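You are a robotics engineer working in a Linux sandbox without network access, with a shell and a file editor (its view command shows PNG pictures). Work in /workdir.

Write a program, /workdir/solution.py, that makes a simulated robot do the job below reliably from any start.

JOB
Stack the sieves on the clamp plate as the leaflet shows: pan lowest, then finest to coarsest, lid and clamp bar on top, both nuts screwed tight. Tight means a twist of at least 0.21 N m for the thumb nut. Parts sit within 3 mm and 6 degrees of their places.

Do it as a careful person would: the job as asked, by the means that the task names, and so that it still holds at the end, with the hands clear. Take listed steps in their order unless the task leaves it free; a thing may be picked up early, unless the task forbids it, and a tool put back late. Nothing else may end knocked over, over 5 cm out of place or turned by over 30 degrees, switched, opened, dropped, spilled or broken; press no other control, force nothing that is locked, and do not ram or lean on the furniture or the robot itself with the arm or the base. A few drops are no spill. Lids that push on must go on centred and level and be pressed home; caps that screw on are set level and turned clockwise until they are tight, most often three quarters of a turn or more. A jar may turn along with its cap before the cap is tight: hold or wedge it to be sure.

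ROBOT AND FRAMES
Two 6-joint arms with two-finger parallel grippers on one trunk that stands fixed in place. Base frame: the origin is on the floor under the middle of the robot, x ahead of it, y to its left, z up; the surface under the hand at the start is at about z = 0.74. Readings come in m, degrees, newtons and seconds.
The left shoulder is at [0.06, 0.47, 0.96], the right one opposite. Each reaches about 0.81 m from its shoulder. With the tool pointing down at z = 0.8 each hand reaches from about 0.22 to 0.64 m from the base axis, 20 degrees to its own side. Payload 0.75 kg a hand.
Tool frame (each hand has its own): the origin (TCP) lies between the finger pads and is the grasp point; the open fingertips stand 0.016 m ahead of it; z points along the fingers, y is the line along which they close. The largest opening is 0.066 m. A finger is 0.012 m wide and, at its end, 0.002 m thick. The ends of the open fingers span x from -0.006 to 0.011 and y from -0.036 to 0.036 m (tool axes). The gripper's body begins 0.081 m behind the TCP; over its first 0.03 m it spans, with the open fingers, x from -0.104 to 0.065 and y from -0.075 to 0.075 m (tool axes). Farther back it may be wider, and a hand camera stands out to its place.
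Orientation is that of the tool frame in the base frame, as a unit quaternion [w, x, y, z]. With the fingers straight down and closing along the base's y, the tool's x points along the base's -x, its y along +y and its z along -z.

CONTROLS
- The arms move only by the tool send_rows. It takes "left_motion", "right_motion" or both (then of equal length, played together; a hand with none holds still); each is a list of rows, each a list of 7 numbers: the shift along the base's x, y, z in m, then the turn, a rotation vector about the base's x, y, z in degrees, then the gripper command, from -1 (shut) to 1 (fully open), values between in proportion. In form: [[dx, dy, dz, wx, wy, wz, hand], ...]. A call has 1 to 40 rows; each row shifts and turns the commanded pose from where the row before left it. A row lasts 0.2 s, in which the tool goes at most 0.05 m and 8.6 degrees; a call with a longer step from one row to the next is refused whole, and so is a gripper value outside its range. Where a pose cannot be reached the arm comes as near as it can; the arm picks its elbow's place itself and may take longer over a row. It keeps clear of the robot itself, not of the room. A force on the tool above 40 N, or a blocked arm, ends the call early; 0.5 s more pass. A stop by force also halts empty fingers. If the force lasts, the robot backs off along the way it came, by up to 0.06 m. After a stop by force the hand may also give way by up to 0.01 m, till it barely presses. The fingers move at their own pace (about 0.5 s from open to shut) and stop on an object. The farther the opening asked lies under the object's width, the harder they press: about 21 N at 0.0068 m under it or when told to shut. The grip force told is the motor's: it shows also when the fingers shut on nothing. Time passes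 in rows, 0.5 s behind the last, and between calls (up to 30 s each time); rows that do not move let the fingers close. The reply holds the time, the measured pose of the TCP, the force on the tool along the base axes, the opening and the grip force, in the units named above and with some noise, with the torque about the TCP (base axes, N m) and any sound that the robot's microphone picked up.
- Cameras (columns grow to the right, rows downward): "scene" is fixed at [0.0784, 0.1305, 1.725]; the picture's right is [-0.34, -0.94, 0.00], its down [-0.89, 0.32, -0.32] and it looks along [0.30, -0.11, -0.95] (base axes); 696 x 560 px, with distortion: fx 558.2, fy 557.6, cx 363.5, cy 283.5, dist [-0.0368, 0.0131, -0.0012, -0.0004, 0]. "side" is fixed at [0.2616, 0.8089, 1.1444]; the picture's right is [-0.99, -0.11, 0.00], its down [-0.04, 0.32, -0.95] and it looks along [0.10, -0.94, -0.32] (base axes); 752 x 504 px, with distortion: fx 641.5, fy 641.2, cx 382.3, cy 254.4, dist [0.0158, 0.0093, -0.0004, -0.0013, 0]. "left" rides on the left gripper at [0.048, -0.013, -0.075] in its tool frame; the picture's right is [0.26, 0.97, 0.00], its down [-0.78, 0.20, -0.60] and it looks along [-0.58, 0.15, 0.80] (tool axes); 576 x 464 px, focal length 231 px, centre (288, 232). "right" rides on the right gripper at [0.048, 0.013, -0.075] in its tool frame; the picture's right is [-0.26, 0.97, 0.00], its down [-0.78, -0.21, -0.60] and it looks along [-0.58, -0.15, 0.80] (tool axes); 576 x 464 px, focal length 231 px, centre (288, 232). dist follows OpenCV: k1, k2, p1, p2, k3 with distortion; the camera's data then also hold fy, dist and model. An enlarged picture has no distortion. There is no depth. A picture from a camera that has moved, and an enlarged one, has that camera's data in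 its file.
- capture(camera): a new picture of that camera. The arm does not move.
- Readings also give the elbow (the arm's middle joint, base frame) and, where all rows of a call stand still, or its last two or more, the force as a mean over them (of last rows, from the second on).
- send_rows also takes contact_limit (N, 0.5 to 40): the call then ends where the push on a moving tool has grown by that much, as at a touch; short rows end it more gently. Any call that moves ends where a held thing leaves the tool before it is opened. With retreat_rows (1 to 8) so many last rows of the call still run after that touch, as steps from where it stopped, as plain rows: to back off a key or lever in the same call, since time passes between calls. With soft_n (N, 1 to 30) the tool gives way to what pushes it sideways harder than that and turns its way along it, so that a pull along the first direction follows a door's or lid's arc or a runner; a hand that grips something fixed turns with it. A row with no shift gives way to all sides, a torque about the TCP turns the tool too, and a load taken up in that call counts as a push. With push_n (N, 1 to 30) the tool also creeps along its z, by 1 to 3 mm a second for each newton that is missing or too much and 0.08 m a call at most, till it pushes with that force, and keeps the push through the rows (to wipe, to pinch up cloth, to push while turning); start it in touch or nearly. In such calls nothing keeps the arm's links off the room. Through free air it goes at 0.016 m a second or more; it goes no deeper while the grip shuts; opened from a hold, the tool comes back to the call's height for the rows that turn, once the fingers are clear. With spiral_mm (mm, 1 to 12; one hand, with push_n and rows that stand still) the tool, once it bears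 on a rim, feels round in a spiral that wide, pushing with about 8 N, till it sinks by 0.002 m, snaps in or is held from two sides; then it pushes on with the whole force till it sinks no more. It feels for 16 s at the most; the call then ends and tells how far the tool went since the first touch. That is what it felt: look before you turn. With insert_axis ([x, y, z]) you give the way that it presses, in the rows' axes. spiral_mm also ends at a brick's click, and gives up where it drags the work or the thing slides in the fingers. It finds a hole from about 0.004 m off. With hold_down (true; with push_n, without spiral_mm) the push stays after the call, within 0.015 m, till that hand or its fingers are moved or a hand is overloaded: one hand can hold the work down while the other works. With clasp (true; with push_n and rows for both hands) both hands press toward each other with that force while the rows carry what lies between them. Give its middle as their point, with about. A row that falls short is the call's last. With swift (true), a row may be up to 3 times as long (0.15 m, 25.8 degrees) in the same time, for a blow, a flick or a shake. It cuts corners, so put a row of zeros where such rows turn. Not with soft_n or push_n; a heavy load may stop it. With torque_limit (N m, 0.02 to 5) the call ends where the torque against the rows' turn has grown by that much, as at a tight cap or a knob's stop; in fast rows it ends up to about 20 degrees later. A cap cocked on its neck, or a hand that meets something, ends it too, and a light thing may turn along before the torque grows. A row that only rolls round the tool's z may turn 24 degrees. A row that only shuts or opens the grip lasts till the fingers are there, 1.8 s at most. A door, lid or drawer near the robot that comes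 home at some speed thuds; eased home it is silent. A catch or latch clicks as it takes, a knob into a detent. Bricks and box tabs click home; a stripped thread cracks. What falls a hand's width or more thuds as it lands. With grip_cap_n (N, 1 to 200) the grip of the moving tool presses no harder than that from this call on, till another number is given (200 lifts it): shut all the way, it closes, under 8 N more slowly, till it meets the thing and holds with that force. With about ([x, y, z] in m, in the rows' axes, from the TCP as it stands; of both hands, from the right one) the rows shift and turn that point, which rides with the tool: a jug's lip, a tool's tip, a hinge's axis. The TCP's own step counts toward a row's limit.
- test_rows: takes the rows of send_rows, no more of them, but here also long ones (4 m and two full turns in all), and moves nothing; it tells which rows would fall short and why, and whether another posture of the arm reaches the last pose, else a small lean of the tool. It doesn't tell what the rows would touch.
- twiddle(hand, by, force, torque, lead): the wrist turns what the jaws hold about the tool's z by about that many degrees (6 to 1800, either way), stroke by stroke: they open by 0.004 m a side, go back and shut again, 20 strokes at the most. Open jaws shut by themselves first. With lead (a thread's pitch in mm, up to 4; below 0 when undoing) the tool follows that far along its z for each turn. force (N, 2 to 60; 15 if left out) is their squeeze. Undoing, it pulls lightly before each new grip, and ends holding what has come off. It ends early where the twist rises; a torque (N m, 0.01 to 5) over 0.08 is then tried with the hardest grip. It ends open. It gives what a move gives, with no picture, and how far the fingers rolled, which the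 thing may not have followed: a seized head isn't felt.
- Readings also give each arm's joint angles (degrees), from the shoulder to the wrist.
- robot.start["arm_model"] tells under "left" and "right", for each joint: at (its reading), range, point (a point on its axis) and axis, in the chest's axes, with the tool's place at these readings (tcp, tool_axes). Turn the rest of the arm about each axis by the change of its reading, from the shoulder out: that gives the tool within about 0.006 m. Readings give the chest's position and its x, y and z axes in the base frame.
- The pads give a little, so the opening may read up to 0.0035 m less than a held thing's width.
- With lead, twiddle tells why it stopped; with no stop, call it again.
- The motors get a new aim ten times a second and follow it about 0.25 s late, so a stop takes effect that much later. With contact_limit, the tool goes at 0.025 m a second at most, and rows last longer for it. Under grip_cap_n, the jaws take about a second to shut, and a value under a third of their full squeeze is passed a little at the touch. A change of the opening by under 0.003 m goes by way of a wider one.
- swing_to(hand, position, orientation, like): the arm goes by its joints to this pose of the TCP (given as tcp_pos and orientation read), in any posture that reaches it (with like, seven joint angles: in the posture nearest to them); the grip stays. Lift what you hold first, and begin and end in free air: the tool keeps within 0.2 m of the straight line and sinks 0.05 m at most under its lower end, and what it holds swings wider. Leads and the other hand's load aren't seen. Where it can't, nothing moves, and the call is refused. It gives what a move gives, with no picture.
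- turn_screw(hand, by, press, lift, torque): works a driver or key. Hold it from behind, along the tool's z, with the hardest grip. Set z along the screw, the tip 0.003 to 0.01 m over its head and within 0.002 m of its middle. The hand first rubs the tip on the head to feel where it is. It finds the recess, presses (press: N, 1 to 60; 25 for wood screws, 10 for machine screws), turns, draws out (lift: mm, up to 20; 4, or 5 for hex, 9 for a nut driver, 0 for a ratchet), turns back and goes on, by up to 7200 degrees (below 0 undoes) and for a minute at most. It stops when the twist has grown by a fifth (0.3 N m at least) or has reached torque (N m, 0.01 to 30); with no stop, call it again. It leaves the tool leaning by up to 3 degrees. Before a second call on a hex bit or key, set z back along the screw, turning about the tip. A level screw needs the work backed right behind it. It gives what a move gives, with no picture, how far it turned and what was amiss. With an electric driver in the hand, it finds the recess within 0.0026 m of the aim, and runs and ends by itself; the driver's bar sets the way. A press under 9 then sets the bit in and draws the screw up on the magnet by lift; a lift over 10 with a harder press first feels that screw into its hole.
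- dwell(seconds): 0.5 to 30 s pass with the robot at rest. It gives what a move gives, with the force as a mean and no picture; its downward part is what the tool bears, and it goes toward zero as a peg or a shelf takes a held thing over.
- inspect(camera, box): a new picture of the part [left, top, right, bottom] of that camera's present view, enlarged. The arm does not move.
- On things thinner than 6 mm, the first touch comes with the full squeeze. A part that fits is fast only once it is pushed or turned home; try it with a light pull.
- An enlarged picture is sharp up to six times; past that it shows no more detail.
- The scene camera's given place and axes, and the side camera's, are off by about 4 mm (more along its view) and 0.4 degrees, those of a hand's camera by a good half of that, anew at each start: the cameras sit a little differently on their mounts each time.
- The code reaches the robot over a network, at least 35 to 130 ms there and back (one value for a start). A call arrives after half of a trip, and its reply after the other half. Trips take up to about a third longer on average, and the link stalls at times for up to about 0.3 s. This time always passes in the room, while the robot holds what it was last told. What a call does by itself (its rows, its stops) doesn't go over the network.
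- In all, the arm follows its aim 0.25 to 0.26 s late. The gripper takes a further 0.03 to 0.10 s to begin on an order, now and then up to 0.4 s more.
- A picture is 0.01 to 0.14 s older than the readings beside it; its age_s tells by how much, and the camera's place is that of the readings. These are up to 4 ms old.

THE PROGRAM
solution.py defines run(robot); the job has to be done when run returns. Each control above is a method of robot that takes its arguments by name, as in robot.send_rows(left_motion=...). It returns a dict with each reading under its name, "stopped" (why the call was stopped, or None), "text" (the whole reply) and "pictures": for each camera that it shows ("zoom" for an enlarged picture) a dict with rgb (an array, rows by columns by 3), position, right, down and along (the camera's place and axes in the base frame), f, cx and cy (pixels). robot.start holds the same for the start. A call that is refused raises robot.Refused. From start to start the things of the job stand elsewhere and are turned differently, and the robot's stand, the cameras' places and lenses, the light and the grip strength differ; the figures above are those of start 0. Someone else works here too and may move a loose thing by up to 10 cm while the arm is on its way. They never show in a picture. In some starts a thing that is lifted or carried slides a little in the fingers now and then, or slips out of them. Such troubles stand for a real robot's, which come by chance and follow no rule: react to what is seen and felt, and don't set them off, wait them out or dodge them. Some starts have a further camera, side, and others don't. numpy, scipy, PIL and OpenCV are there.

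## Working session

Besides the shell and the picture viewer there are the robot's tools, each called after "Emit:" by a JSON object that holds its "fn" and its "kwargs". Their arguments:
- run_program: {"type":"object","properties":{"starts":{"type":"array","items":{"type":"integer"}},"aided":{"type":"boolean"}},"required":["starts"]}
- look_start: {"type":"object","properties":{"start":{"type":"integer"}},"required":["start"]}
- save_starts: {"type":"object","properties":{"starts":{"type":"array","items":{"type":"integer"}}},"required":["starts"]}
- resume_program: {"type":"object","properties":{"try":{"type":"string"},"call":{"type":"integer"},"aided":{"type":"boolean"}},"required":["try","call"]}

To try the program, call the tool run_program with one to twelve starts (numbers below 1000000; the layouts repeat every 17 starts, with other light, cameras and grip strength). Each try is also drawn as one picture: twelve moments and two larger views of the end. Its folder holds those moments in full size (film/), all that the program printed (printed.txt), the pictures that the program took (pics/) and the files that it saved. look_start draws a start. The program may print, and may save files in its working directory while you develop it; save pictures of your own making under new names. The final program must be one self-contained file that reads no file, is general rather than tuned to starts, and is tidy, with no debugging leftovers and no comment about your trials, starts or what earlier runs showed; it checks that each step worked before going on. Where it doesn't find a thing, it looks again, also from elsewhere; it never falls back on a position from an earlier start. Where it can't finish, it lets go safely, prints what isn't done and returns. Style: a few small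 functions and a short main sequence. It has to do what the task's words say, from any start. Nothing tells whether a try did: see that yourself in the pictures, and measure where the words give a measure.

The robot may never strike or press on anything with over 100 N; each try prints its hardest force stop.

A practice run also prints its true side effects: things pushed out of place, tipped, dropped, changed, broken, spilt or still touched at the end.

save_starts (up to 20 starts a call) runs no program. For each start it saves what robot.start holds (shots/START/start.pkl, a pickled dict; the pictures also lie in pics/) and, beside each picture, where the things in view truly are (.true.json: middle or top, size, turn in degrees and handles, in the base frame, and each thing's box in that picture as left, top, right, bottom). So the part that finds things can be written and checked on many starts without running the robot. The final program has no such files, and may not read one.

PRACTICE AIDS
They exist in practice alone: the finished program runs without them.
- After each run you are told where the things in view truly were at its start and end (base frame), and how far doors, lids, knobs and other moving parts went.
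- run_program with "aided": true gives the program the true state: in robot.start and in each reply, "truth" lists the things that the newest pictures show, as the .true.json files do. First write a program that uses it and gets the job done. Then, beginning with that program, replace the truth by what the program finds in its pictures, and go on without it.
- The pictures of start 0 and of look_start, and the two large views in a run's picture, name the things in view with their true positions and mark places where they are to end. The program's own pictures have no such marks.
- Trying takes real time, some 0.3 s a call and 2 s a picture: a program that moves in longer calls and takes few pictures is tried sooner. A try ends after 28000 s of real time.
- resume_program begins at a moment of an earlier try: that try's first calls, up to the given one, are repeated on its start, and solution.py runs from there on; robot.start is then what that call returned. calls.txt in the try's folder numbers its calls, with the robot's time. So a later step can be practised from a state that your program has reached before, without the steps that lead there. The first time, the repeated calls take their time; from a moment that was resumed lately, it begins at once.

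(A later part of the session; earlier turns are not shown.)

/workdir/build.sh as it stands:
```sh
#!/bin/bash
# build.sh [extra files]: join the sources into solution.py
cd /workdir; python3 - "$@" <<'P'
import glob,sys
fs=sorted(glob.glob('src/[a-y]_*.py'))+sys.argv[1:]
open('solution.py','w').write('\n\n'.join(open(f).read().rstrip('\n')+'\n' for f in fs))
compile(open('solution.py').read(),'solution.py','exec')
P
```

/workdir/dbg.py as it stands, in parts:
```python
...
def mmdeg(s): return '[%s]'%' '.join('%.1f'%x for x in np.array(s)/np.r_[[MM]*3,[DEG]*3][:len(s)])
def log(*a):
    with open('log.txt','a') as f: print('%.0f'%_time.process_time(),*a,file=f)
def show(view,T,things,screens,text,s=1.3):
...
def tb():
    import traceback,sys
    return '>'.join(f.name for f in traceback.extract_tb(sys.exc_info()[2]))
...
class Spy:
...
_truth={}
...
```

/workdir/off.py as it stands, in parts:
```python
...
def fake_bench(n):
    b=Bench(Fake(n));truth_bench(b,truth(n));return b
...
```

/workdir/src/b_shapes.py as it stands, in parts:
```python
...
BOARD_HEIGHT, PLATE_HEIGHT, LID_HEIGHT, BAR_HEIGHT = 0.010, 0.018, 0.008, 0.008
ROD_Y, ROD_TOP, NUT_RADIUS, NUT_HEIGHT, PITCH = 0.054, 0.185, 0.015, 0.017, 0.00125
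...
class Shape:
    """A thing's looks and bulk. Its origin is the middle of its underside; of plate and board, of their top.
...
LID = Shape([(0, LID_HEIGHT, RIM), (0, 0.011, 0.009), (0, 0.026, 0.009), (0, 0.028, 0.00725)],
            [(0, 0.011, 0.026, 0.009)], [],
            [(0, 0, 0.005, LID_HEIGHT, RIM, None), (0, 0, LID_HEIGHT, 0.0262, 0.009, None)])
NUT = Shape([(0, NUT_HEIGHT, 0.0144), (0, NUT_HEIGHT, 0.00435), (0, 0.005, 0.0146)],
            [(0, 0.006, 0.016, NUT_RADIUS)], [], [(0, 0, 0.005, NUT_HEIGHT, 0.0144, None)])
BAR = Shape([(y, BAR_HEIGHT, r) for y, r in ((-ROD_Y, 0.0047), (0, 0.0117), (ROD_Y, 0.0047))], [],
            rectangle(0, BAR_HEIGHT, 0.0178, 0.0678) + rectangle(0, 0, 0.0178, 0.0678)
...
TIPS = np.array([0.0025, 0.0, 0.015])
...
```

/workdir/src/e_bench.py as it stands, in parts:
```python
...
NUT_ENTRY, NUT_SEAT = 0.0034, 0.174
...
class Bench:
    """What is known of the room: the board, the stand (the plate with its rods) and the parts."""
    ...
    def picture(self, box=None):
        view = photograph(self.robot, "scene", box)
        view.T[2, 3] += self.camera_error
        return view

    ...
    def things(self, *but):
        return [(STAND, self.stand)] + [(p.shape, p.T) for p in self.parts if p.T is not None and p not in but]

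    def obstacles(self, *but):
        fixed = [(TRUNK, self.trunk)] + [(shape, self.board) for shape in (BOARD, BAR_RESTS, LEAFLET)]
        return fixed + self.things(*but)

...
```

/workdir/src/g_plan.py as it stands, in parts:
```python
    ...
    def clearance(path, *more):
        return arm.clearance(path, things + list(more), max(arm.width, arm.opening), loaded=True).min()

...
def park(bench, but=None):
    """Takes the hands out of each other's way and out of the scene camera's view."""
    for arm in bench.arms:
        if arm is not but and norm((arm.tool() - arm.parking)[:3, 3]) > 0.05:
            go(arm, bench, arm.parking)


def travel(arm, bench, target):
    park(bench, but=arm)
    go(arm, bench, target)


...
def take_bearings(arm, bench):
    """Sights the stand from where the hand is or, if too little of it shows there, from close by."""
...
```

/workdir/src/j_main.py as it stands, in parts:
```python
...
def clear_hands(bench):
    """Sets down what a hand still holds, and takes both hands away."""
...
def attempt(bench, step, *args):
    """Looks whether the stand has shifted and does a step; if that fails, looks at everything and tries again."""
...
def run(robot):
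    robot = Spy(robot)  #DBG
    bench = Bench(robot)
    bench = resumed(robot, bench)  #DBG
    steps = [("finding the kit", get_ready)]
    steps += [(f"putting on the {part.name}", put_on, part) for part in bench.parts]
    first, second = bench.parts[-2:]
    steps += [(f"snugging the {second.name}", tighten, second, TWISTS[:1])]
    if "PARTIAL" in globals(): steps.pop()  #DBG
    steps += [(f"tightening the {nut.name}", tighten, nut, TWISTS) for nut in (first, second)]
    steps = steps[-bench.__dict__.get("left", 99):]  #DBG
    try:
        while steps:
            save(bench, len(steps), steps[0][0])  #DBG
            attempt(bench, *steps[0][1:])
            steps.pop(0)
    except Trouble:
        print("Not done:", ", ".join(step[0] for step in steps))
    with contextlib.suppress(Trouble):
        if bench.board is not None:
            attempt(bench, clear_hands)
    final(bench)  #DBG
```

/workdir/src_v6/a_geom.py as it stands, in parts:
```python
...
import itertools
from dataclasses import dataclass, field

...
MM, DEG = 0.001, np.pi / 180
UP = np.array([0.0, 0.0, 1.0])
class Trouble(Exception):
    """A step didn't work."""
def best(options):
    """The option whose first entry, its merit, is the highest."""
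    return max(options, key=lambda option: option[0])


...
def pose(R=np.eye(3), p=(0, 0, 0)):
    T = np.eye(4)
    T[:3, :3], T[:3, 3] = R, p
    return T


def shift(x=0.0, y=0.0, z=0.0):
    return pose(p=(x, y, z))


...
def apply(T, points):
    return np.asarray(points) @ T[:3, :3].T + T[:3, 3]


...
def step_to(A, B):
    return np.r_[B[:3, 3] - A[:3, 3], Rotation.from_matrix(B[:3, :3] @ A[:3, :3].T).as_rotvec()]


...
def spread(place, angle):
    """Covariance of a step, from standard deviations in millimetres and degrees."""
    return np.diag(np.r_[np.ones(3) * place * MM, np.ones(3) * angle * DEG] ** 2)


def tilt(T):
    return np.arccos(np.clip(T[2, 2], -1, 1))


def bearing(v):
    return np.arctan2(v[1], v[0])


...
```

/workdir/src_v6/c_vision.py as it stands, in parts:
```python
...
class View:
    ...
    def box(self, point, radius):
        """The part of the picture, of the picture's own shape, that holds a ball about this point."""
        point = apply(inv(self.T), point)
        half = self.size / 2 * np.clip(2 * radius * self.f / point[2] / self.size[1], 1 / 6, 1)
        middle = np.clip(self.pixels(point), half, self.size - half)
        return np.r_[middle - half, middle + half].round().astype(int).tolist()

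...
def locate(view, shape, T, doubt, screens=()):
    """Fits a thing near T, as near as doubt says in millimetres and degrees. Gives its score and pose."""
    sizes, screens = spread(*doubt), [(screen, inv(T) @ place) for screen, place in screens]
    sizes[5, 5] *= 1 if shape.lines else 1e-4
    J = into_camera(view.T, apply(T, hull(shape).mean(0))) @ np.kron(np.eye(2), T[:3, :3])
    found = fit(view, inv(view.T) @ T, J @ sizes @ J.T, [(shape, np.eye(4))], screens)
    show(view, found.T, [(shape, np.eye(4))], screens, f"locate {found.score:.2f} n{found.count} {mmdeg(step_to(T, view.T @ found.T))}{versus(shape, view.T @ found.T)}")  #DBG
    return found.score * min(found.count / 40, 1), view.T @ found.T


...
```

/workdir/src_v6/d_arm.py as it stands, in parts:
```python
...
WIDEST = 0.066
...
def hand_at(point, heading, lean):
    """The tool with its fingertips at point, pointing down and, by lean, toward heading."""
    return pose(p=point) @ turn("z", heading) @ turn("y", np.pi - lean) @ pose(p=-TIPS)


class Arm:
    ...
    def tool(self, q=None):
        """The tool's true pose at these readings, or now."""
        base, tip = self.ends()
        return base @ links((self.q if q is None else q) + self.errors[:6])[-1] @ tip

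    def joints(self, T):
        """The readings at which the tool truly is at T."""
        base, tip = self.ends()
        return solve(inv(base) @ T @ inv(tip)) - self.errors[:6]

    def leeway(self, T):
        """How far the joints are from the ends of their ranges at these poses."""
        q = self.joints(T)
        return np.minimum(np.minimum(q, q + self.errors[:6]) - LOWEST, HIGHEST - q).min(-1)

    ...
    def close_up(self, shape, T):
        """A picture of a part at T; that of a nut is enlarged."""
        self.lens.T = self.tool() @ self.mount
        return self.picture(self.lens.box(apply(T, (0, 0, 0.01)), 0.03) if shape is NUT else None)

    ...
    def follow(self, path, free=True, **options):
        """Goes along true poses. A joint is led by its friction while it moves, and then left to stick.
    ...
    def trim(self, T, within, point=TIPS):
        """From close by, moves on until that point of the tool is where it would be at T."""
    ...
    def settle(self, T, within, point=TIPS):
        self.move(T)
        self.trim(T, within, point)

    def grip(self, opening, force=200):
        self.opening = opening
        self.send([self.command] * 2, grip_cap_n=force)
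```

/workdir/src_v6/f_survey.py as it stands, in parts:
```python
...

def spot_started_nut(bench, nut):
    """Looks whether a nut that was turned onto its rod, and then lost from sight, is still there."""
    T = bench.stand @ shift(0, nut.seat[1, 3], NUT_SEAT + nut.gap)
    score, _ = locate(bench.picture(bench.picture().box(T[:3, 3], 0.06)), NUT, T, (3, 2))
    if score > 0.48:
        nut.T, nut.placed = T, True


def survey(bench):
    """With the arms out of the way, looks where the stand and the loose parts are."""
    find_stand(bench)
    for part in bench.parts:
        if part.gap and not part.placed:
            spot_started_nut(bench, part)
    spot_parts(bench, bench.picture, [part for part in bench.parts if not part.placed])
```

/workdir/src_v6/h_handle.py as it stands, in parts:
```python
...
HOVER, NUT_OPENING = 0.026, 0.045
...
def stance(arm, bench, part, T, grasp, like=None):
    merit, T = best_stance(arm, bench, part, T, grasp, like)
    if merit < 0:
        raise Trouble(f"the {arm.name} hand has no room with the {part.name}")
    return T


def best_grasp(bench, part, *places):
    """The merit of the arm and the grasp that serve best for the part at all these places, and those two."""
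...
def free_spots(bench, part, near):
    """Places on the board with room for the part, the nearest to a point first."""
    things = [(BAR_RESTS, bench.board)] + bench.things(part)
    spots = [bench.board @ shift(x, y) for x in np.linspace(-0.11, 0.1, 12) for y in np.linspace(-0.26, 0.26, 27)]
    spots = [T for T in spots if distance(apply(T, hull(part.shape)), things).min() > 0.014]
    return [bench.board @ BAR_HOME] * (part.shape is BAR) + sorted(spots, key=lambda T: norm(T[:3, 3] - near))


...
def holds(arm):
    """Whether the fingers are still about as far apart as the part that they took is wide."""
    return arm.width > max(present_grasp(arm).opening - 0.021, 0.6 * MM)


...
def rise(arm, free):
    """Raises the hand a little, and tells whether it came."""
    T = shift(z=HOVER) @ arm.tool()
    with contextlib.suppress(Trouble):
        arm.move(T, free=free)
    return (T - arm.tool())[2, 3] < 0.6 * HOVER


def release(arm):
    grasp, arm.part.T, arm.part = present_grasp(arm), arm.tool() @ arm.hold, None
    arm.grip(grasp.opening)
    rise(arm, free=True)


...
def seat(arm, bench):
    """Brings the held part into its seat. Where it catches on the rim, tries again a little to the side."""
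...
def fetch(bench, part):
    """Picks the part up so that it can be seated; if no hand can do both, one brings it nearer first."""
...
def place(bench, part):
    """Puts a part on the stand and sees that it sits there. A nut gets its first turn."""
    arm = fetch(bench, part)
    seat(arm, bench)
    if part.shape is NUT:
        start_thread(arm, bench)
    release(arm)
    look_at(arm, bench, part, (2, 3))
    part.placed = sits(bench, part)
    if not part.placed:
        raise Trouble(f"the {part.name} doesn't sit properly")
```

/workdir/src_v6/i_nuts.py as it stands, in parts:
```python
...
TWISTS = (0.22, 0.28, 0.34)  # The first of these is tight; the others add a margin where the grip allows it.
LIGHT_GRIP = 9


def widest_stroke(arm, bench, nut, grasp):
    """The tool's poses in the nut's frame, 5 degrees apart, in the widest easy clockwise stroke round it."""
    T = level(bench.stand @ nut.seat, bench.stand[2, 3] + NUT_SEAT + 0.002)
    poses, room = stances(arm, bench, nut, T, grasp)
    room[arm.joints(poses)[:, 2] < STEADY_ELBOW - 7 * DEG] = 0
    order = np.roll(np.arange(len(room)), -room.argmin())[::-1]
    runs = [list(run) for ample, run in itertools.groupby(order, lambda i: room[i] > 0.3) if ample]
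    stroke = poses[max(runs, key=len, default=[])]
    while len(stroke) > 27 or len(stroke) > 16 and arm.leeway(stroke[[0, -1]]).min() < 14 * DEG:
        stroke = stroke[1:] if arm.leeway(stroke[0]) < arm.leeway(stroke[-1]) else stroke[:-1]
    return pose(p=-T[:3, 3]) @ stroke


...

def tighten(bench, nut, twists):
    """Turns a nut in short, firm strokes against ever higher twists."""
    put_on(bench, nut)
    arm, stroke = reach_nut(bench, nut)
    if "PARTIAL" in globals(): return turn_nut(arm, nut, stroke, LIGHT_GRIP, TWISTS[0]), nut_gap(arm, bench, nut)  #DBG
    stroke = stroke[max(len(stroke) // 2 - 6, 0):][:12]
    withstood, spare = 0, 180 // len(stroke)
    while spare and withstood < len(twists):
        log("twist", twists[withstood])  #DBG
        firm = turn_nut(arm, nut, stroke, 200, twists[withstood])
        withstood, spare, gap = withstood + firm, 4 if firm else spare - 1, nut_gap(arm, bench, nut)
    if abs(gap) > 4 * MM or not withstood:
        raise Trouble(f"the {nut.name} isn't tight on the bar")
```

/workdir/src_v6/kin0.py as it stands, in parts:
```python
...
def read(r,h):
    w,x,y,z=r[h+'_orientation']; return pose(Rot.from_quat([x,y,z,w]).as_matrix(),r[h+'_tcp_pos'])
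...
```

View /tmp/m1.png

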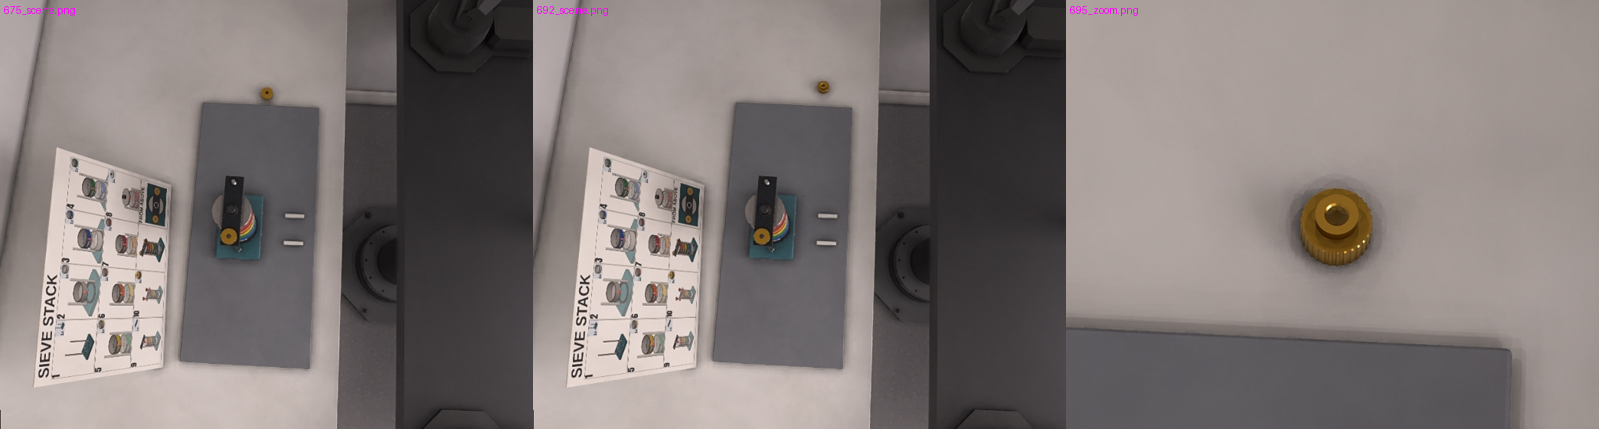

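```bash
cd /workdir && cat ed.py && python3 - <<'EOF'
def sub(f,a,b):
    p='src/'+f;s=open(p).read();assert s.count(a)==1,(f,a,s.count(a));open(p,'w').write(s.replace(a,b))
sub('a_geom.py','from dataclasses import dataclass, field','from dataclasses import dataclass, field, replace')
sub('b_shapes.py','''BAR = Shape([(y, BAR_HEIGHT''','''# A nut the right way up, and one with its knurled edge in the same place but its collar on top.
NUT_LOOKS = (replace(NUT), Shape(NUT.circles[::2] + [(0, NUT_HEIGHT, 0.009), (0, 0.022, 0.009), (0, 0.022, 0.0052)],
                                 NUT.sides, [], NUT.solids + [(0, 0, NUT_HEIGHT, 0.022, 0.009, None)]))
BAR = Shape([(y, BAR_HEIGHT''')
sub('c_vision.py','''    sizes, screens = spread(*doubt)''','''    if shape is NUT:
        return best(locate(view, look, T, doubt, screens) for look in NUT_LOOKS)
    sizes, screens = spread(*doubt)''')
sub('h_handle.py','''    arm = fetch(bench, part)
    seat(arm, bench)
''','''    arm = fetch(bench, part)
    if part.shape is NUT and upside_down(arm):
        turn_over(arm, bench)
        raise Trouble(f"the {part.name} lay upside down")
    seat(arm, bench)
''')
sub('i_nuts.py','''def widest_stroke(''','''def upside_down(arm):
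    """Whether the nut in the fingers has its collar on top."""
    view = arm.close_up(NUT, arm.tool() @ arm.hold)
    upright, upturned = (locate(view, look, arm.tool() @ arm.hold, (2, 2))[0] for look in NUT_LOOKS)
    log("which way", round(upright, 2), round(upturned, 2))  #DBG
    return upturned > upright


def easiest_swing(arm, bench):
    """Poses, 5 degrees apart, that swing the hand a quarter turn about its fingertips at a free spot of the board."""
    def room(swing):
        gap = arm.clearance(shift(z=0.016) @ swing[::3], bench.obstacles(arm.part), WIDEST).min()
        return min(arm.leeway([swing[::3], shift(z=0.04) @ swing[::3]]).min() / (20 * DEG), 2 if gap > 0.008 else 0)

    swings = [hand_at(spot[:3, 3], heading, np.arange(50, -41, -5) * DEG) for heading in np.arange(0, 360, 30) * DEG
              for spot in free_spots(bench, arm.part, arm.shoulder[:3, 3])[::2]]
    merit, swing = best((room(swing), swing) for swing in swings)
    log("swing", arm.name, round(merit, 2), apply(swing[0], TIPS), round(bearing(swing[0][:, 2]) / DEG))  #DBG
    if merit < 0.1:
        raise Trouble(f"the {arm.name} hand has no room to turn the {arm.part.name} over")
    return swing


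def turn_over(arm, bench):
    """Turns the nut in the fingers over, in two swings; between them it stands on its knurled edge."""
    swing = easiest_swing(arm, bench)
    as_held = np.abs((swing @ arm.hold)[:, 2, 2] - 1).argmin()
    travel(arm, bench, shift(z=0.035) @ swing[as_held])
    arm.settle(shift(z=0.008) @ swing[as_held], MM)
    for start, low, high in ((as_held, 0.008, 0.0135), (-1, 0.0135, 0.009)):
        arm.grip(NUT_OPENING + 0.01)
        arm.follow(shift(z=HOVER) @ swing[start::-1])
        peek(arm, bench)  #DBG
        arm.settle(shift(z=low) @ swing[0], MM)
        arm.grip(0)
        peek(arm, bench)  #DBG
        if not holds(arm):
            break
        arm.follow(shift(z=0.035) @ swing)
        arm.settle(shift(z=high) @ swing[-1], MM)
        peek(arm, bench)  #DBG
    release(arm)


def widest_stroke(''')
sub('i_nuts.py','''def tighten(''','''def lid_offset(bench):
    """How far the scene camera shows the lid from the middle between the nuts."""
    lid, bar, *nuts = bench.parts[-4:]
    view = bench.picture(bench.picture().box(bar.T[:3, 3], 0.09))
    fits = [locate(view, NUT, nut_place(bench, nut), ((3, 3, 0.1), 0.1)) for nut in nuts]
    fits.append(locate(view, LID, bench.stand @ lid.seat, ((3, 3, 0.1), 0.1), [(BAR, bench.stand @ bar.seat)]))
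    scores, (left, right, middle) = zip(*fits)
    log("lid offset", mmdeg((middle - (left + right) / 2)[:2, 3]), np.round(scores, 2))  #DBG
    if min(scores) < 0.35:
        raise Trouble("the scene camera doesn't show the lid and both nuts")
    return (middle - (left + right) / 2)[:3, 3] * (1, 1, 0)


def draw_lid(bench, lid, by):
    """Shifts the lid, and the sieves with it, by the end of its knob, which stands out of the bar."""
    knob = shift(z=0.006) @ lid.T
    _, arm, grasp = best_grasp(bench, lid, knob)
    T, arm.opening = stance(arm, bench, lid, knob, grasp), grasp.opening
    travel(arm, bench, shift(z=HOVER) @ T)
    take_bearings(arm, bench)
    _, seen = locate(arm.picture(), LID, lid.T, ((1.5, 1.5, 0.5), 0.3), bench.things(lid))
    T = pose(p=(seen - lid.T)[:3, 3]) @ T
    arm.settle(shift(z=HOVER / 2) @ T, within=2 * MM)
    arm.settle(T, within=0.9 * MM)
    log("at knob", arm.name, round(180 - tilt(T) / DEG), round(bearing(T[:, 2]) / DEG), mmdeg(step_to(T, arm.tool())), "by", mmdeg(by))  #DBG
    try:
        arm.grip(0)
        log("shut", mmdeg(step_to(T, arm.tool())), arm.width)  #DBG
        arm.trim(pose(p=by + MM * UP) @ T, within=0.5 * MM)
        log("drawn", mmdeg(step_to(T, arm.tool())), arm.width)  #DBG
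    finally:
        arm.grip(grasp.opening)
    rise(arm, free=True)


def centre_stack(bench):
    """Turning the nuts can rock the loose stack askew, so it is drawn back before it is clamped."""
    lid = bench.parts[-4]
    for _ in range(4):
        try:
            park(bench)
            off = lid_offset(bench)
            lid.T, by = pose(p=off) @ bench.stand @ lid.seat, -off - LID_DRAG * bench.stand[:3, 0]
            if norm(by) < 1.4 * MM:
                return
            draw_lid(bench, lid, by)
        except Trouble as trouble:
            print("Setback:", trouble)


def tighten(''')
sub('i_nuts.py','LIGHT_GRIP = 9\n','LIGHT_GRIP = 9\nLID_DRAG = 0.0007  # The nut that bears first turns the bar by the play in its holes, and so drags the lid forward.\n')
sub('f_survey.py','''def spot_started_nut(bench, nut):
    """Looks whether a nut that was turned onto its rod, and then lost from sight, is still there."""
    T = bench.stand @ shift(0, nut.seat[1, 3], NUT_SEAT + nut.gap)
''','''def nut_place(bench, nut):
    return bench.stand @ shift(0, nut.seat[1, 3], NUT_SEAT + nut.gap)


def spot_started_nut(bench, nut):
    """Looks whether a nut that was turned onto its rod, and then lost from sight, is still there."""
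    T = nut_place(bench, nut)
''')
sub('j_main.py','''    steps += [(f"snugging''','''    steps += [("centring the stack", centre_stack), (f"snugging''')
EOF
cat >> dbg.py <<'EOF'
def peek(arm,bench):
    show(arm.picture(),None,[],[],'peek %s w %.1f'%(mmdeg(apply(arm.tool(),TIPS)),arm.width/MM))
EOF
cat > flip.py <<'EOF'
def run(robot):
    robot=Spy(robot);bench=Bench(robot)
    attempt(bench,get_ready)
    def flip(bench,part):
        arm=fetch(bench,part);print(part.name,arm.name,'upside down:',upside_down(arm))
        turn_over(arm,bench);park(bench);survey(bench)
        print([(t['name'],t['centre'],t.get('tilt')) for t in (bench.picture(),_truth.get('now'))[1] or [] if 'nut' in t['name']])
    for part in (bench.parts[-2],)*2+(bench.parts[-1],)*2:
        try: flip(bench,part)
        except Trouble as t:
            print('TROUBLE',t,tb());clear_hands(bench);survey(bench)
EOF
cat > g5.py <<'EOF'
from off import *
for n in (0,3,6,12,15):
    b=fake_bench(n)
    for p in b.parts[:8]: p.T,p.placed=b.stand@p.seat,True
    for arm in b.arms:
        arm.part=b.parts[-1];t=time.time()
        try: s=easiest_swing(arm,b);print((arm.joints(s[[0,9,-1]])/DEG).round().tolist(),round(time.time()-t,1))
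        except Trouble as e: print(e)
        arm.part=None
    for p in b.parts[8:]: p.gap=MM;p.T,p.placed=nut_place(b,p),True
    lid=b.parts[6];m,arm,gr=best_grasp(b,lid,shift(z=.006)@lid.T);T=stance(arm,b,lid,shift(z=.006)@lid.T,gr)
    print('knob',n,b.stand[:2,3],round(m,2),arm.name,round(180-tilt(T)/DEG),round(bearing(T[:,2])/DEG),(arm.joints(T)/DEG).round())
EOF
python3 g5.py
```

```text
def sub(f,a,b):
    import glob
    if len(f)==1: f=glob.glob(f'/workdir/src/{f}_*.py')[0]
    s=open(f).read(); assert s.count(a)==1,(f,a,s.count(a)); open(f,'w').write(s.replace(a,b))
def cut(f,a,b,new):
    import glob
    if len(f)==1: f=glob.glob(f'/workdir/src/{f}_*.py')[0]
    s=open(f).read(); i=s.index(a); j=s.index(b,i) if b else len(s); open(f,'w').write(s[:i]+new+s[j:])
swing left 0.74 [0.44 0.22 0.75] -120
[[-14.0, 50.0, 86.0, -51.0, 72.0, 135.0], [-32.0, 38.0, 93.0, -7.0, 49.0, 93.0], [-50.0, 49.0, 83.0, 40.0, 70.0, 48.0]] 2.5
swing right 0.73 [ 0.48 -0.27  0.75] -60
[[46.0, 51.0, 83.0, -51.0, 72.0, 134.0], [28.0, 39.0, 90.0, -6.0, 51.0, 92.0], [10.0, 50.0, 80.0, 40.0, 71.0, 49.0]] 2.6
knob 0 [ 0.49 -0.04] 2.27 right 25 45 [45. 34. 62.  0. 59. -0.]
swing left 0.73 [0.44 0.21 0.75] -120
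[[-15.0, 50.0, 87.0, -52.0, 71.0, 135.0], [-33.0, 38.0, 93.0, -7.0, 49.0, 91.0], [-52.0, 49.0, 82.0, 39.0, 71.0, 48.0]] 2.8
swing right 0.77 [ 0.44 -0.2   0.75] 120
[[16.0, 50.0, 86.0, 52.0, 70.0, -134.0], [34.0, 39.0, 91.0, 7.0, 50.0, -90.0], [52.0, 51.0, 79.0, -39.0, 72.0, -48.0]] 2.8
knob 3 [0.54 0.01] 2.08 left 40 -45 [-44.  39.  59.  -1.  42.   1.]
swing left 0.77 [0.44 0.2  0.75] -120
[[-16.0, 50.0, 86.0, -52.0, 70.0, 134.0], [-34.0, 39.0, 91.0, -7.0, 50.0, 90.0], [-52.0, 51.0, 79.0, 39.0, 72.0, 48.0]] 2.7
swing right 0.74 [ 0.49 -0.3   0.75] -60
[[41.0, 49.0, 89.0, -54.0, 68.0, 135.0], [23.0, 38.0, 92.0, -7.0, 49.0, 87.0], [5.0, 51.0, 78.0, 37.0, 74.0, 47.0]] 2.9
knob 6 [ 0.54 -0.04] 2.18 right 35 40 [42. 35. 63. -2. 47.  3.]
swing left 0.43 [0.4  0.12 0.75] 30
[[-66.0, 50.0, 85.0, 57.0, 66.0, -131.0], [-48.0, 42.0, 85.0, 6.0, 53.0, -82.0], [-32.0, 57.0, 64.0, -35.0, 82.0, -49.0]] 2.4
swing right 0.7 [ 0.49 -0.32  0.75] -60
[[39.0, 47.0, 93.0, -56.0, 65.0, 136.0], [21.0, 37.0, 94.0, -7.0, 48.0, 85.0], [3.0, 51.0, 78.0, 36.0, 75.0, 45.0]] 3.0
knob 12 [ 0.54 -0.14] 2.28 right 20 35 [34. 32. 64.  0. 64. -1.]
swing left 0.76 [0.44 0.21 0.75] -120
[[-15.0, 51.0, 85.0, -51.0, 71.0, 134.0], [-33.0, 39.0, 91.0, -7.0, 50.0, 91.0], [-51.0, 50.0, 80.0, 39.0, 71.0, 49.0]] 2.7
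swing right 0.71 [ 0.35 -0.11  0.75] -30
[[72.0, 48.0, 91.0, -54.0, 67.0, 136.0], [53.0, 37.0, 94.0, -7.0, 48.0, 87.0], [35.0, 50.0, 80.0, 37.0, 73.0, 46.0]] 2.3
knob 15 [0.49 0.01] 2.18 right 35 50 [48. 35. 63.  2. 47. -3.]
```

```bash
cd /workdir && ./build.sh dbg.py flip.py
```

```text
(no output)
```

Emit:
{"fn": "run_program", "kwargs": {"starts": [0,3,6,12,15,8], "aided": true}}

```text
start 0: the program ran to its end; ended at 478 s after 223 calls; force stops 0; side effects: none; picture: runs/048_start0/film.png
truly, at the start (base frame, m): sieve pan middle [0.299, 0.137, 0.764], turned 143.0 degrees; finest sieve middle [0.464, -0.305, 0.766], turned 178.0 degrees; fine sieve middle [0.372, -0.185, 0.766], turned -90.0 degrees; medium sieve middle [0.389, 0.273, 0.765], turned -144.0 degrees; coarse sieve middle [0.558, -0.238, 0.766], turned -85.0 degrees; coarsest sieve middle [0.489, 0.137, 0.766], turned -165.0 degrees; sieve lid middle [0.525, 0.257, 0.764], turned -17.0 degrees; clamp bar middle [0.362, -0.045, 0.763], turned -90.0 degrees; thumb nut middle [0.28, -0.287, 0.748], turned -66.0 degrees; thumb nut middle [0.269, -0.231, 0.748], turned 54.0 degrees; sieve clamp plate middle [0.487, -0.045, 0.851], turned -90.0 degrees; sieve kit board middle [0.457, -0.045, 0.749], turned -90.0 degrees
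truly, at the end (base frame, m): sieve pan middle [0.299, 0.137, 0.764], turned 143.0 degrees; finest sieve middle [0.464, -0.305, 0.766], turned 178.0 degrees; fine sieve middle [0.372, -0.185, 0.766], turned -90.0 degrees; medium sieve middle [0.389, 0.273, 0.765], turned -144.0 degrees; coarse sieve middle [0.558, -0.238, 0.766], turned -85.0 degrees; coarsest sieve middle [0.489, 0.137, 0.766], turned -165.0 degrees; sieve lid middle [0.525, 0.257, 0.764], turned -17.0 degrees; clamp bar middle [0.362, -0.045, 0.763], turned -90.0 degrees; thumb nut middle [0.385, -0.306, 0.758], turned 5.0 degrees; thumb nut middle [0.348, -0.267, 0.758], turned 59.0 degrees
left nut right upside down: False
TROUBLE the right hand has no room to turn the left nut over run>flip>turn_over>easiest_swing
left nut right upside down: False
TROUBLE the right hand has no room to turn the left nut over run>flip>turn_over>easiest_swing
right nut right upside down: False
TROUBLE the right hand has no room to turn the right nut over run>flip>turn_over>easiest_swing
right nut right upside down: False
TROUBLE the right hand has no room to turn the right nut over run>flip>turn_over>easiest_swing

start 3: the program ran to its end; ended at 634 s after 308 calls; force stops 0; side effects: none; picture: runs/048_start3/film.png
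truly, at the start (base frame, m): sieve pan middle [0.507, 0.222, 0.766], turned 80.0 degrees; finest sieve middle [0.514, -0.271, 0.766], turned -49.0 degrees; fine sieve middle [0.578, -0.146, 0.766], turned -76.0 degrees; medium sieve middle [0.395, 0.293, 0.766], turned -54.0 degrees; coarse sieve middle [0.369, -0.317, 0.764], turned -174.0 degrees; coarsest sieve middle [0.626, 0.146, 0.766], turned 25.0 degrees; sieve lid middle [0.623, 0.3, 0.764], turned 108.0 degrees; clamp bar middle [0.412, 0.005, 0.763], turned -90.0 degrees; thumb nut middle [0.35, -0.111, 0.75], turned 174.0 degrees; thumb nut middle [0.345, 0.002, 0.748], turned 96.0 degrees; sieve kit board middle [0.507, 0.005, 0.749], turned -90.0 degrees; sieve clamp plate middle [0.537, 0.005, 0.851], turned -90.0 degrees
truly, at the end (base frame, m): sieve pan middle [0.507, 0.222, 0.766], turned 80.0 degrees; finest sieve middle [0.514, -0.271, 0.766], turned -48.0 degrees; fine sieve middle [0.578, -0.146, 0.766], turned -75.0 degrees; medium sieve middle [0.395, 0.293, 0.766], turned -54.0 degrees; coarse sieve middle [0.369, -0.318, 0.764], turned -174.0 degrees; coarsest sieve middle [0.626, 0.146, 0.766], turned 25.0 degrees; sieve lid middle [0.623, 0.3, 0.764], turned 108.0 degrees; clamp bar middle [0.412, 0.005, 0.763], turned -90.0 degrees; thumb nut middle [0.413, -0.217, 0.758], turned 134.0 degrees; thumb nut middle [0.413, -0.174, 0.758], turned 33.0 degrees
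left nut left upside down: False
TROUBLE the left hand has no room to turn the left nut over run>flip>turn_over>easiest_swing
left nut right upside down: False
[('thumb nut', [0.35, -0.111, 0.75], 15), ('thumb nut', [0.413, -0.174, 0.758], 180)]
right nut right upside down: False
[('thumb nut', [0.434, -0.217, 0.758], 180), ('thumb nut', [0.413, -0.174, 0.758], 180)]
right nut right upside down: True
[('thumb nut', [0.413, -0.217, 0.758], 0), ('thumb nut', [0.413, -0.174, 0.758], 180)]

start 6: the program ran to its end; ended at 473 s after 224 calls; force stops 0; side effects: none; picture: runs/048_start6/film.png
truly, at the start (base frame, m): sieve pan middle [0.377, 0.098, 0.766], turned 137.0 degrees; finest sieve middle [0.572, -0.386, 0.761], turned -127.0 degrees; fine sieve middle [0.393, -0.233, 0.766], turned 42.0 degrees; medium sieve middle [0.365, 0.28, 0.763], turned 163.0 degrees; coarse sieve middle [0.526, -0.231, 0.766], turned 92.0 degrees; coarsest sieve middle [0.552, 0.126, 0.766], turned -73.0 degrees; sieve lid middle [0.499, 0.239, 0.764], turned -178.0 degrees; clamp bar middle [0.412, -0.045, 0.763], turned -90.0 degrees; thumb nut middle [0.431, -0.324, 0.758], turned 31.0 degrees; thumb nut middle [0.365, -0.35, 0.758], turned 22.0 degrees; sieve kit board middle [0.507, -0.045, 0.749], turned -90.0 degrees; sieve clamp plate middle [0.537, -0.045, 0.851], turned -90.0 degrees
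truly, at the end (base frame, m): sieve pan middle [0.377, 0.098, 0.766], turned 137.0 degrees; finest sieve middle [0.572, -0.386, 0.761], turned -127.0 degrees; fine sieve middle [0.393, -0.233, 0.766], turned 42.0 degrees; medium sieve middle [0.365, 0.28, 0.763], turned 163.0 degrees; coarse sieve middle [0.526, -0.231, 0.766], turned 92.0 degrees; coarsest sieve middle [0.552, 0.126, 0.766], turned -73.0 degrees; sieve lid middle [0.499, 0.239, 0.764], turned -178.0 degrees; clamp bar middle [0.412, -0.045, 0.763], turned -90.0 degrees; thumb nut middle [0.437, -0.305, 0.758], turned 36.0 degrees; thumb nut middle [0.455, -0.265, 0.758], turned -1.0 degrees
left nut right upside down: False
TROUBLE the right hand has no room to turn the left nut over run>flip>turn_over>easiest_swing
left nut right upside down: False
TROUBLE the right hand has no room to turn the left nut over run>flip>turn_over>easiest_swing
right nut right upside down: False
TROUBLE the right hand has no room to turn the right nut over run>flip>turn_over>easiest_swing
right nut right upside down: False
TROUBLE the right hand has no room to turn the right nut over run>flip>turn_over>easiest_swing

start 12: the program ran to its end; ended at 710 s after 365 calls; force stops 0; side effects: none; picture: runs/048_start12/film.png
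truly, at the start (base frame, m): sieve pan middle [0.343, -0.004, 0.763], turned 141.0 degrees; finest sieve middle [0.543, -0.423, 0.766], turned 101.0 degrees; fine sieve middle [0.343, -0.373, 0.763], turned -14.0 degrees; medium sieve middle [0.409, 0.134, 0.766], turned -100.0 degrees; coarse sieve middle [0.632, -0.289, 0.766], turned -174.0 degrees; coarsest sieve middle [0.584, 0.042, 0.766], turned 106.0 degrees; sieve lid middle [0.581, 0.146, 0.764], turned 171.0 degrees; clamp bar middle [0.412, -0.145, 0.763], turned -90.0 degrees; thumb nut middle [0.325, -0.208, 0.748], turned -76.0 degrees; thumb nut middle [0.457, -0.481, 0.748], turned 164.0 degrees; sieve clamp plate middle [0.537, -0.145, 0.851], turned -90.0 degrees; sieve kit board middle [0.507, -0.145, 0.749], turned -90.0 degrees
truly, at the end (base frame, m): sieve pan middle [0.343, -0.004, 0.763], turned 141.0 degrees; finest sieve middle [0.544, -0.423, 0.766], turned 101.0 degrees; fine sieve middle [0.342, -0.373, 0.763], turned -14.0 degrees; medium sieve middle [0.409, 0.134, 0.766], turned -100.0 degrees; coarse sieve middle [0.633, -0.289, 0.766], turned -174.0 degrees; coarsest sieve middle [0.584, 0.042, 0.766], turned 106.0 degrees; sieve lid middle [0.581, 0.146, 0.764], turned 171.0 degrees; clamp bar middle [0.413, -0.145, 0.763], turned -90.0 degrees; thumb nut middle [0.445, -0.228, 0.758], turned -167.0 degrees; thumb nut middle [0.454, -0.346, 0.758], turned -108.0 degrees
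left nut right upside down: False
TROUBLE something is in the right hand's way run>flip>turn_over>settle>trim
left nut right upside down: False
TROUBLE something is in the right hand's way run>flip>turn_over>settle>trim
right nut right upside down: False
[('thumb nut', [0.445, -0.228, 0.758], 180), ('thumb nut', [0.454, -0.346, 0.758], 180)]
right nut right upside down: True
[('thumb nut', [0.445, -0.228, 0.758], 180), ('thumb nut', [0.454, -0.346, 0.758], 0)]

start 15: the program crashed; ended at 200 s after 81 calls; force stops 0; side effects: sieve nut0 on the floor; picture: runs/048_start15/film.png
truly, at the start (base frame, m): sieve pan middle [0.291, 0.161, 0.762], turned 90.0 degrees; finest sieve middle [0.529, -0.311, 0.765], turned 32.0 degrees; fine sieve middle [0.372, -0.135, 0.766], turned -90.0 degrees; medium sieve middle [0.415, 0.277, 0.766], turned -150.0 degrees; coarse sieve middle [0.329, -0.341, 0.758], turned 98.0 degrees; coarsest sieve middle [0.436, 0.158, 0.766], turned -90.0 degrees; sieve lid middle [0.539, 0.267, 0.764], turned -35.0 degrees; clamp bar middle [0.362, 0.005, 0.763], turned -90.0 degrees; thumb nut middle [0.276, -0.005, 0.748], turned 3.0 degrees; thumb nut middle [0.427, -0.333, 0.748], turned 78.0 degrees; sieve clamp plate middle [0.487, 0.005, 0.851], turned -90.0 degrees; sieve kit board middle [0.457, 0.005, 0.749], turned -90.0 degrees; sieve leaflet middle [0.728, -0.023, 0.873], turned -86.0 degrees
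truly, at the end (base frame, m): sieve pan middle [0.291, 0.161, 0.762], turned 90.0 degrees; finest sieve middle [0.529, -0.311, 0.765], turned 32.0 degrees; fine sieve middle [0.372, -0.135, 0.766], turned -90.0 degrees; medium sieve middle [0.415, 0.277, 0.766], turned -150.0 degrees; coarse sieve middle [0.329, -0.341, 0.758], turned 98.0 degrees; coarsest sieve middle [0.436, 0.158, 0.766], turned -90.0 degrees; sieve lid middle [0.539, 0.267, 0.764], turned -35.0 degrees; clamp bar middle [0.362, 0.005, 0.763], turned -90.0 degrees; thumb nut middle [0.305, -0.055, 0.008], turned -147.0 degrees; thumb nut middle [0.427, -0.333, 0.748], turned 78.0 degrees; sieve kit board middle [0.457, 0.005, 0.749], turned -90.0 degrees; sieve clamp plate middle [0.487, 0.005, 0.851], turned -90.0 degrees; sieve leaflet middle [0.728, -0.023, 0.873], turned -86.0 degrees
left nut left upside down: False
TROUBLE the left hand has no room to turn the left nut over run>flip>turn_over>easiest_swing
Traceback (most recent call last):
  File "solution.py", line 1663, in run
    try: flip(bench,part)
         ~~~~^^^^^^^^^^^^
  File "solution.py", line 1660, in flip
    turn_over(arm,bench);park(bench);survey(bench)
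    ~~~~~~~~~^^^^^^^^^^^
  File "solution.py", line 1332, in turn_over
    swing = easiest_swing(arm, bench)
  File "solution.py", line 1326, in easiest_swing
    raise Trouble(f"the {arm.name} hand has no room to turn the {arm.part.name} over")
<run_path>.Trouble: the left hand has no room to turn the left nut over

During handling of the above exception, another exception occurred:

Traceback (most recent call last):
  File "solution.py", line 1665, in run
    print('TROUBLE',t,tb());clear_hands(bench);survey(bench)
                            ~~~~~~~~~~~^^^^^^^
  File "solution.py", line 1522, in clear_hands
    set_down(arm, bench, free_spots(bench, part, arm.tool()[:3, 3]))
    ~~~~~~~~^^^^^^^^^^^^^^^^^^^^^^^^^^^^^^^^^^^^^^^^^^^^^^^^^^^^^^^^
  File "solution.py", line 1219, in set_down
    travel(arm, bench, shift(z=HOVER) @ T)
    ~~~~~~^^^^^^^^^^^^^^^^^^^^^^^^^^^^^^^^
  File "solution.py", line 930, in travel
    go(arm, bench, target)
    ~~^^^^^^^^^^^^^^^^^^^^
  File "solution.py", line 918, in go
    arm.follow(leg)
    ~~~~~~~~~~^^^^^
  File "solution.py", line 599, in follow
    self.send([moved(T, self.bias) for T in links(np.array(aims))[-1]], **options)
    ~~~~~~~~~^^^^^^^^^^^^^^^^^^^^^^^^^^^^^^^^^^^^^^^^^^^^^^^^^^^^^^^^^^^^^^^^^^^^^
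  File "solution.py", line 578, in send
    self.halt(self.reply["stopped"] or f"the {self.name} arm fell short")
    ~~~~~~~~~^^^^^^^^^^^^^^^^^^^^^^^^^^^^^^^^^^^^^^^^^^^^^^^^^^^^^^^^^^^^
  File "solution.py", line 584, in halt
    raise Trouble(why)
<run_path>.Trouble: stopped in row 1 (left hand): the held thing left the tool; the commanded pose is now the measured one

start 8: the program ran to its end; ended at 646 s after 294 calls; force stops 0; side effects: none; picture: runs/048_start8/film.png
truly, at the start (base frame, m): sieve pan middle [0.375, 0.146, 0.766], turned 142.0 degrees; finest sieve middle [0.555, -0.334, 0.762], turned -147.0 degrees; fine sieve middle [0.346, -0.269, 0.763], turned -7.0 degrees; medium sieve middle [0.417, 0.269, 0.766], turned 83.0 degrees; coarse sieve middle [0.367, -0.157, 0.766], turned -26.0 degrees; coarsest sieve middle [0.558, 0.199, 0.766], turned -179.0 degrees; sieve lid middle [0.542, 0.31, 0.764], turned -124.0 degrees; clamp bar middle [0.412, 0.005, 0.763], turned -90.0 degrees; thumb nut middle [0.608, -0.245, 0.758], turned -111.0 degrees; thumb nut middle [0.539, -0.134, 0.758], turned 135.0 degrees; sieve kit board middle [0.507, 0.005, 0.749], turned -90.0 degrees; sieve clamp plate middle [0.537, 0.005, 0.851], turned -90.0 degrees
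truly, at the end (base frame, m): sieve pan middle [0.375, 0.146, 0.766], turned 142.0 degrees; finest sieve middle [0.555, -0.335, 0.762], turned -147.0 degrees; fine sieve middle [0.346, -0.269, 0.763], turned -7.0 degrees; medium sieve middle [0.417, 0.269, 0.766], turned 83.0 degrees; coarse sieve middle [0.367, -0.157, 0.766], turned -26.0 degrees; coarsest sieve middle [0.558, 0.199, 0.766], turned -179.0 degrees; sieve lid middle [0.542, 0.31, 0.764], turned -124.0 degrees; clamp bar middle [0.412, 0.005, 0.763], turned -90.0 degrees; thumb nut middle [0.532, -0.258, 0.764], turned -100.0 degrees; thumb nut middle [0.457, -0.254, 0.758], turned -140.0 degrees
left nut right upside down: False
TROUBLE the right hand has no room to turn the left nut over run>flip>turn_over>easiest_swing
left nut right upside down: False
[('thumb nut', [0.608, -0.245, 0.758], 0), ('thumb nut', [0.457, -0.254, 0.758], 180)]
right nut right upside down: False
TROUBLE something is in the right hand's way run>flip>turn_over>settle>trim
TROUBLE the right nut isn't where it was run>flip>fetch>pick>look_at
```

```bash
cd /workdir && for s in 12 8 3; do echo == $s; grep -E "swing|peek|which way|HALT| == " runs/048_start$s/log.txt | cut -c1-150; done; tail -12 runs/048_start15/log.txt | cut -c1-200; tail -5 runs/048_start15/trace.txt
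```

```text
== 12
41 == left nut 2.05 right 25
45 which way 0.75 0.23
48 swing right 0.48 [ 0.43 -0.24  0.75] 120
48 d058 peek [429.5 -237.0 768.6] w 55.6
48 d059 peek [432.8 -236.7 757.6] w 28.2
76 == left nut 1.76 right 25
94 which way 0.83 0.24
96 swing right 0.48 [ 0.43 -0.24  0.75] 120
96 d265 peek [431.1 -240.7 769.0] w 54.9
96 d266 peek [431.4 -237.9 756.7] w 29.0
97 d267 peek [432.5 -235.1 764.6] w 29.0
97 d268 peek [424.7 -236.5 768.3] w 54.8
97 d269 peek [432.4 -237.1 761.0] w 29.1
126 == right nut 2.17 right 10
131 which way 0.75 0.28
134 swing right 0.44 [ 0.45 -0.34  0.75] -90
135 d417 peek [447.5 -334.4 769.4] w 55.1
135 d418 peek [450.2 -336.0 756.8] w 28.7
135 d419 peek [450.3 -336.8 764.8] w 28.7
135 d420 peek [451.8 -337.6 771.4] w 55.1
135 d421 peek [450.0 -335.6 762.3] w 28.8
135 d422 peek [450.0 -336.4 759.6] w 29.5
167 == right nut 2.29 right 15
171 which way 0.46 0.66
174 swing right 0.44 [ 0.45 -0.34  0.75] -90
174 d564 peek [451.6 -335.6 775.0] w 55.3
174 d565 peek [450.2 -335.9 756.9] w 28.8
174 d566 peek [449.3 -337.0 764.1] w 28.8
174 d567 peek [450.1 -336.8 774.2] w 54.9
174 d568 peek [450.0 -336.0 761.6] w 28.9
175 d569 peek [450.5 -336.6 760.2] w 28.9
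== 8
40 == left nut 1.94 right 50
43 which way 0.87 0.48
46 swing right 0 [ 0.41 -0.26  0.75] 90
76 == left nut 1.64 right 50
94 which way 0.92 0.53
97 swing right 0.45 [ 0.45 -0.26  0.75] 90
97 d249 peek [447.1 -255.2 770.5] w 54.9
97 d250 peek [450.4 -255.9 758.7] w 27.8
97 d251 peek [450.6 -254.8 763.7] w 27.8
97 d252 peek [450.3 -256.0 776.4] w 55.1
97 d253 peek [451.9 -255.8 764.3] w 29.2
98 d254 peek [451.5 -255.7 759.3] w 29.2
122 == right nut 2.11 right 30
125 which way 0.89 0.27
128 swing right 0.39 [ 0.53 -0.26  0.75] -60
128 d398 peek [527.4 -255.2 775.8] w 54.9
128 d399 peek [526.0 -254.8 757.5] w 28.1
129 d400 peek [527.0 -256.2 765.2] w 28.1
129 d401 peek [525.1 -258.3 770.7] w 55.0
129 d402 peek [525.5 -254.8 762.4] w 28.0
180 == right nut 1.77 right 30
== 3
40 == left nut 2.05 left 30
45 which way 0.84 0.26
48 swing left 0 [0.39 0.23 0.75] 30
77 == left nut 1.93 right 50
95 which way 0.84 0.54
98 swing right 0.72 [ 0.41 -0.17  0.75] 120
99 d261 peek [403.2 -177.0 762.2] w 54.7
99 d262 peek [404.9 -170.5 759.2] w 28.8
99 d263 peek [405.3 -168.2 762.8] w 28.8
99 d264 peek [405.5 -169.1 776.1] w 54.8
99 d265 peek [405.2 -170.3 763.5] w 29.0
99 d266 peek [404.9 -168.0 758.6] w 29.0
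124 == right nut 1.88 right 30
128 which way 0.81 0.26
131 swing right 0.68 [ 0.43 -0.21  0.75] -60
131 d413 peek [426.3 -212.2 770.3] w 54.9
131 d414 peek [424.9 -209.2 758.2] w 28.1
131 d415 peek [425.1 -211.3 764.0] w 28.1
131 d416 peek [425.8 -208.4 776.0] w 54.9
131 d417 peek [424.4 -208.6 763.3] w 28.5
131 d418 peek [426.9 -209.4 759.5] w 28.6
162 == right nut 2.04 right 30
166 which way 0.45 0.76
169 swing right 0.56 [ 0.41 -0.21  0.75] -60
169 d559 peek [405.4 -207.2 777.0] w 55.5
169 d560 peek [406.6 -208.8 759.7] w 28.1
169 d561 peek [406.2 -211.2 764.1] w 27.7
169 d562 peek [407.4 -209.2 775.3] w 54.8
169 d563 peek [406.6 -208.6 764.5] w 29.1
170 d564 peek [406.0 -210.7 758.8] w 29.1
45 at grasp [-0.0 0.1 -0.4 0.1 -0.1 -0.0]
45 shut [-0.4 0.1 -0.2 0.2 0.0 -0.1] 0.0289 32.9
46 d055 locate 0.86 n142 [0.3 -1.2 0.2 -0.1 -1.0 0.0]
46 d056 locate 0.26 n273 [0.3 -1.2 0.2 -0.2 -1.1 0.0]
46 slid [-0.1 1.2 -0.2]
46 d057 locate 0.86 n142 [0.0 -0.0 -0.0 0.0 -0.1 0.0]
46 d058 locate 0.25 n274 [-0.0 -0.0 0.0 -0.1 -0.1 -0.0]
46 which way 0.86 0.25
49 swing left 0 [0.35 0.12 0.75] 0
49 TEXT 80 ['heard: thud']
50 TEXT 81 ['stopped in row 1 (left hand): the held thing left the tool; the commanded pose is now the measured one']
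50 HALT stopped in row 1 (left hand): the held thing left the tool; the commanded pose is now the measured one [61.9, 32.1, 0.0, 97.1, 19.6, 30.0, -40.9] [-3.6, 3.9, 0.2]
l -62.11 38.09 97.58 -24.74 23.15 46.20 | -0.03 0.17 0.15 -0.00 0.00 -0.00 | -0.00 -0.15 0.44 -0.35 -0.26 0.25 | -0.83 1.38 -0.42 | 0.37 -3.46 3.08 -0.40 -1.15 0.35
l -62.08 38.11 97.54 -24.74 23.15 46.20 | 0.03 0.17 -0.48 0.00 0.00 -0.00 | -0.04 -0.03 0.20 0.10 -0.00 -0.11 | -0.87 1.05 -0.73 | 0.58 -3.81 3.19 -0.39 -1.17 0.33
l -62.11 38.16 97.37 -24.74 23.15 46.20 | 0.02 0.08 -0.37 0.00 0.00 -0.00 | -0.02 0.05 -0.04 0.29 0.03 -0.23 | 0.04 0.14 -0.40 | 0.80 -4.07 3.37 -0.44 -1.18 0.33
l -62.14 34.80 97.33 -21.43 26.40 42.62 | 0.01 -3.40 0.06 3.31 3.25 -3.58 | -0.00 0.39 0.03 -0.08 -0.13 -0.00 | -0.42 0.82 -3.50 | 0.79 -4.10 3.47 -0.47 -1.17 0.34
l -61.93 32.03 97.04 -19.30 29.67 40.28 | 0.01 -3.21 -0.31 2.14 3.27 -2.34 | -0.02 0.09 0.14 -0.33 0.08 0.58 | -1.31 0.73 -1.47 | 0.79 -4.10 3.47 -0.47 -1.17 0.34
```

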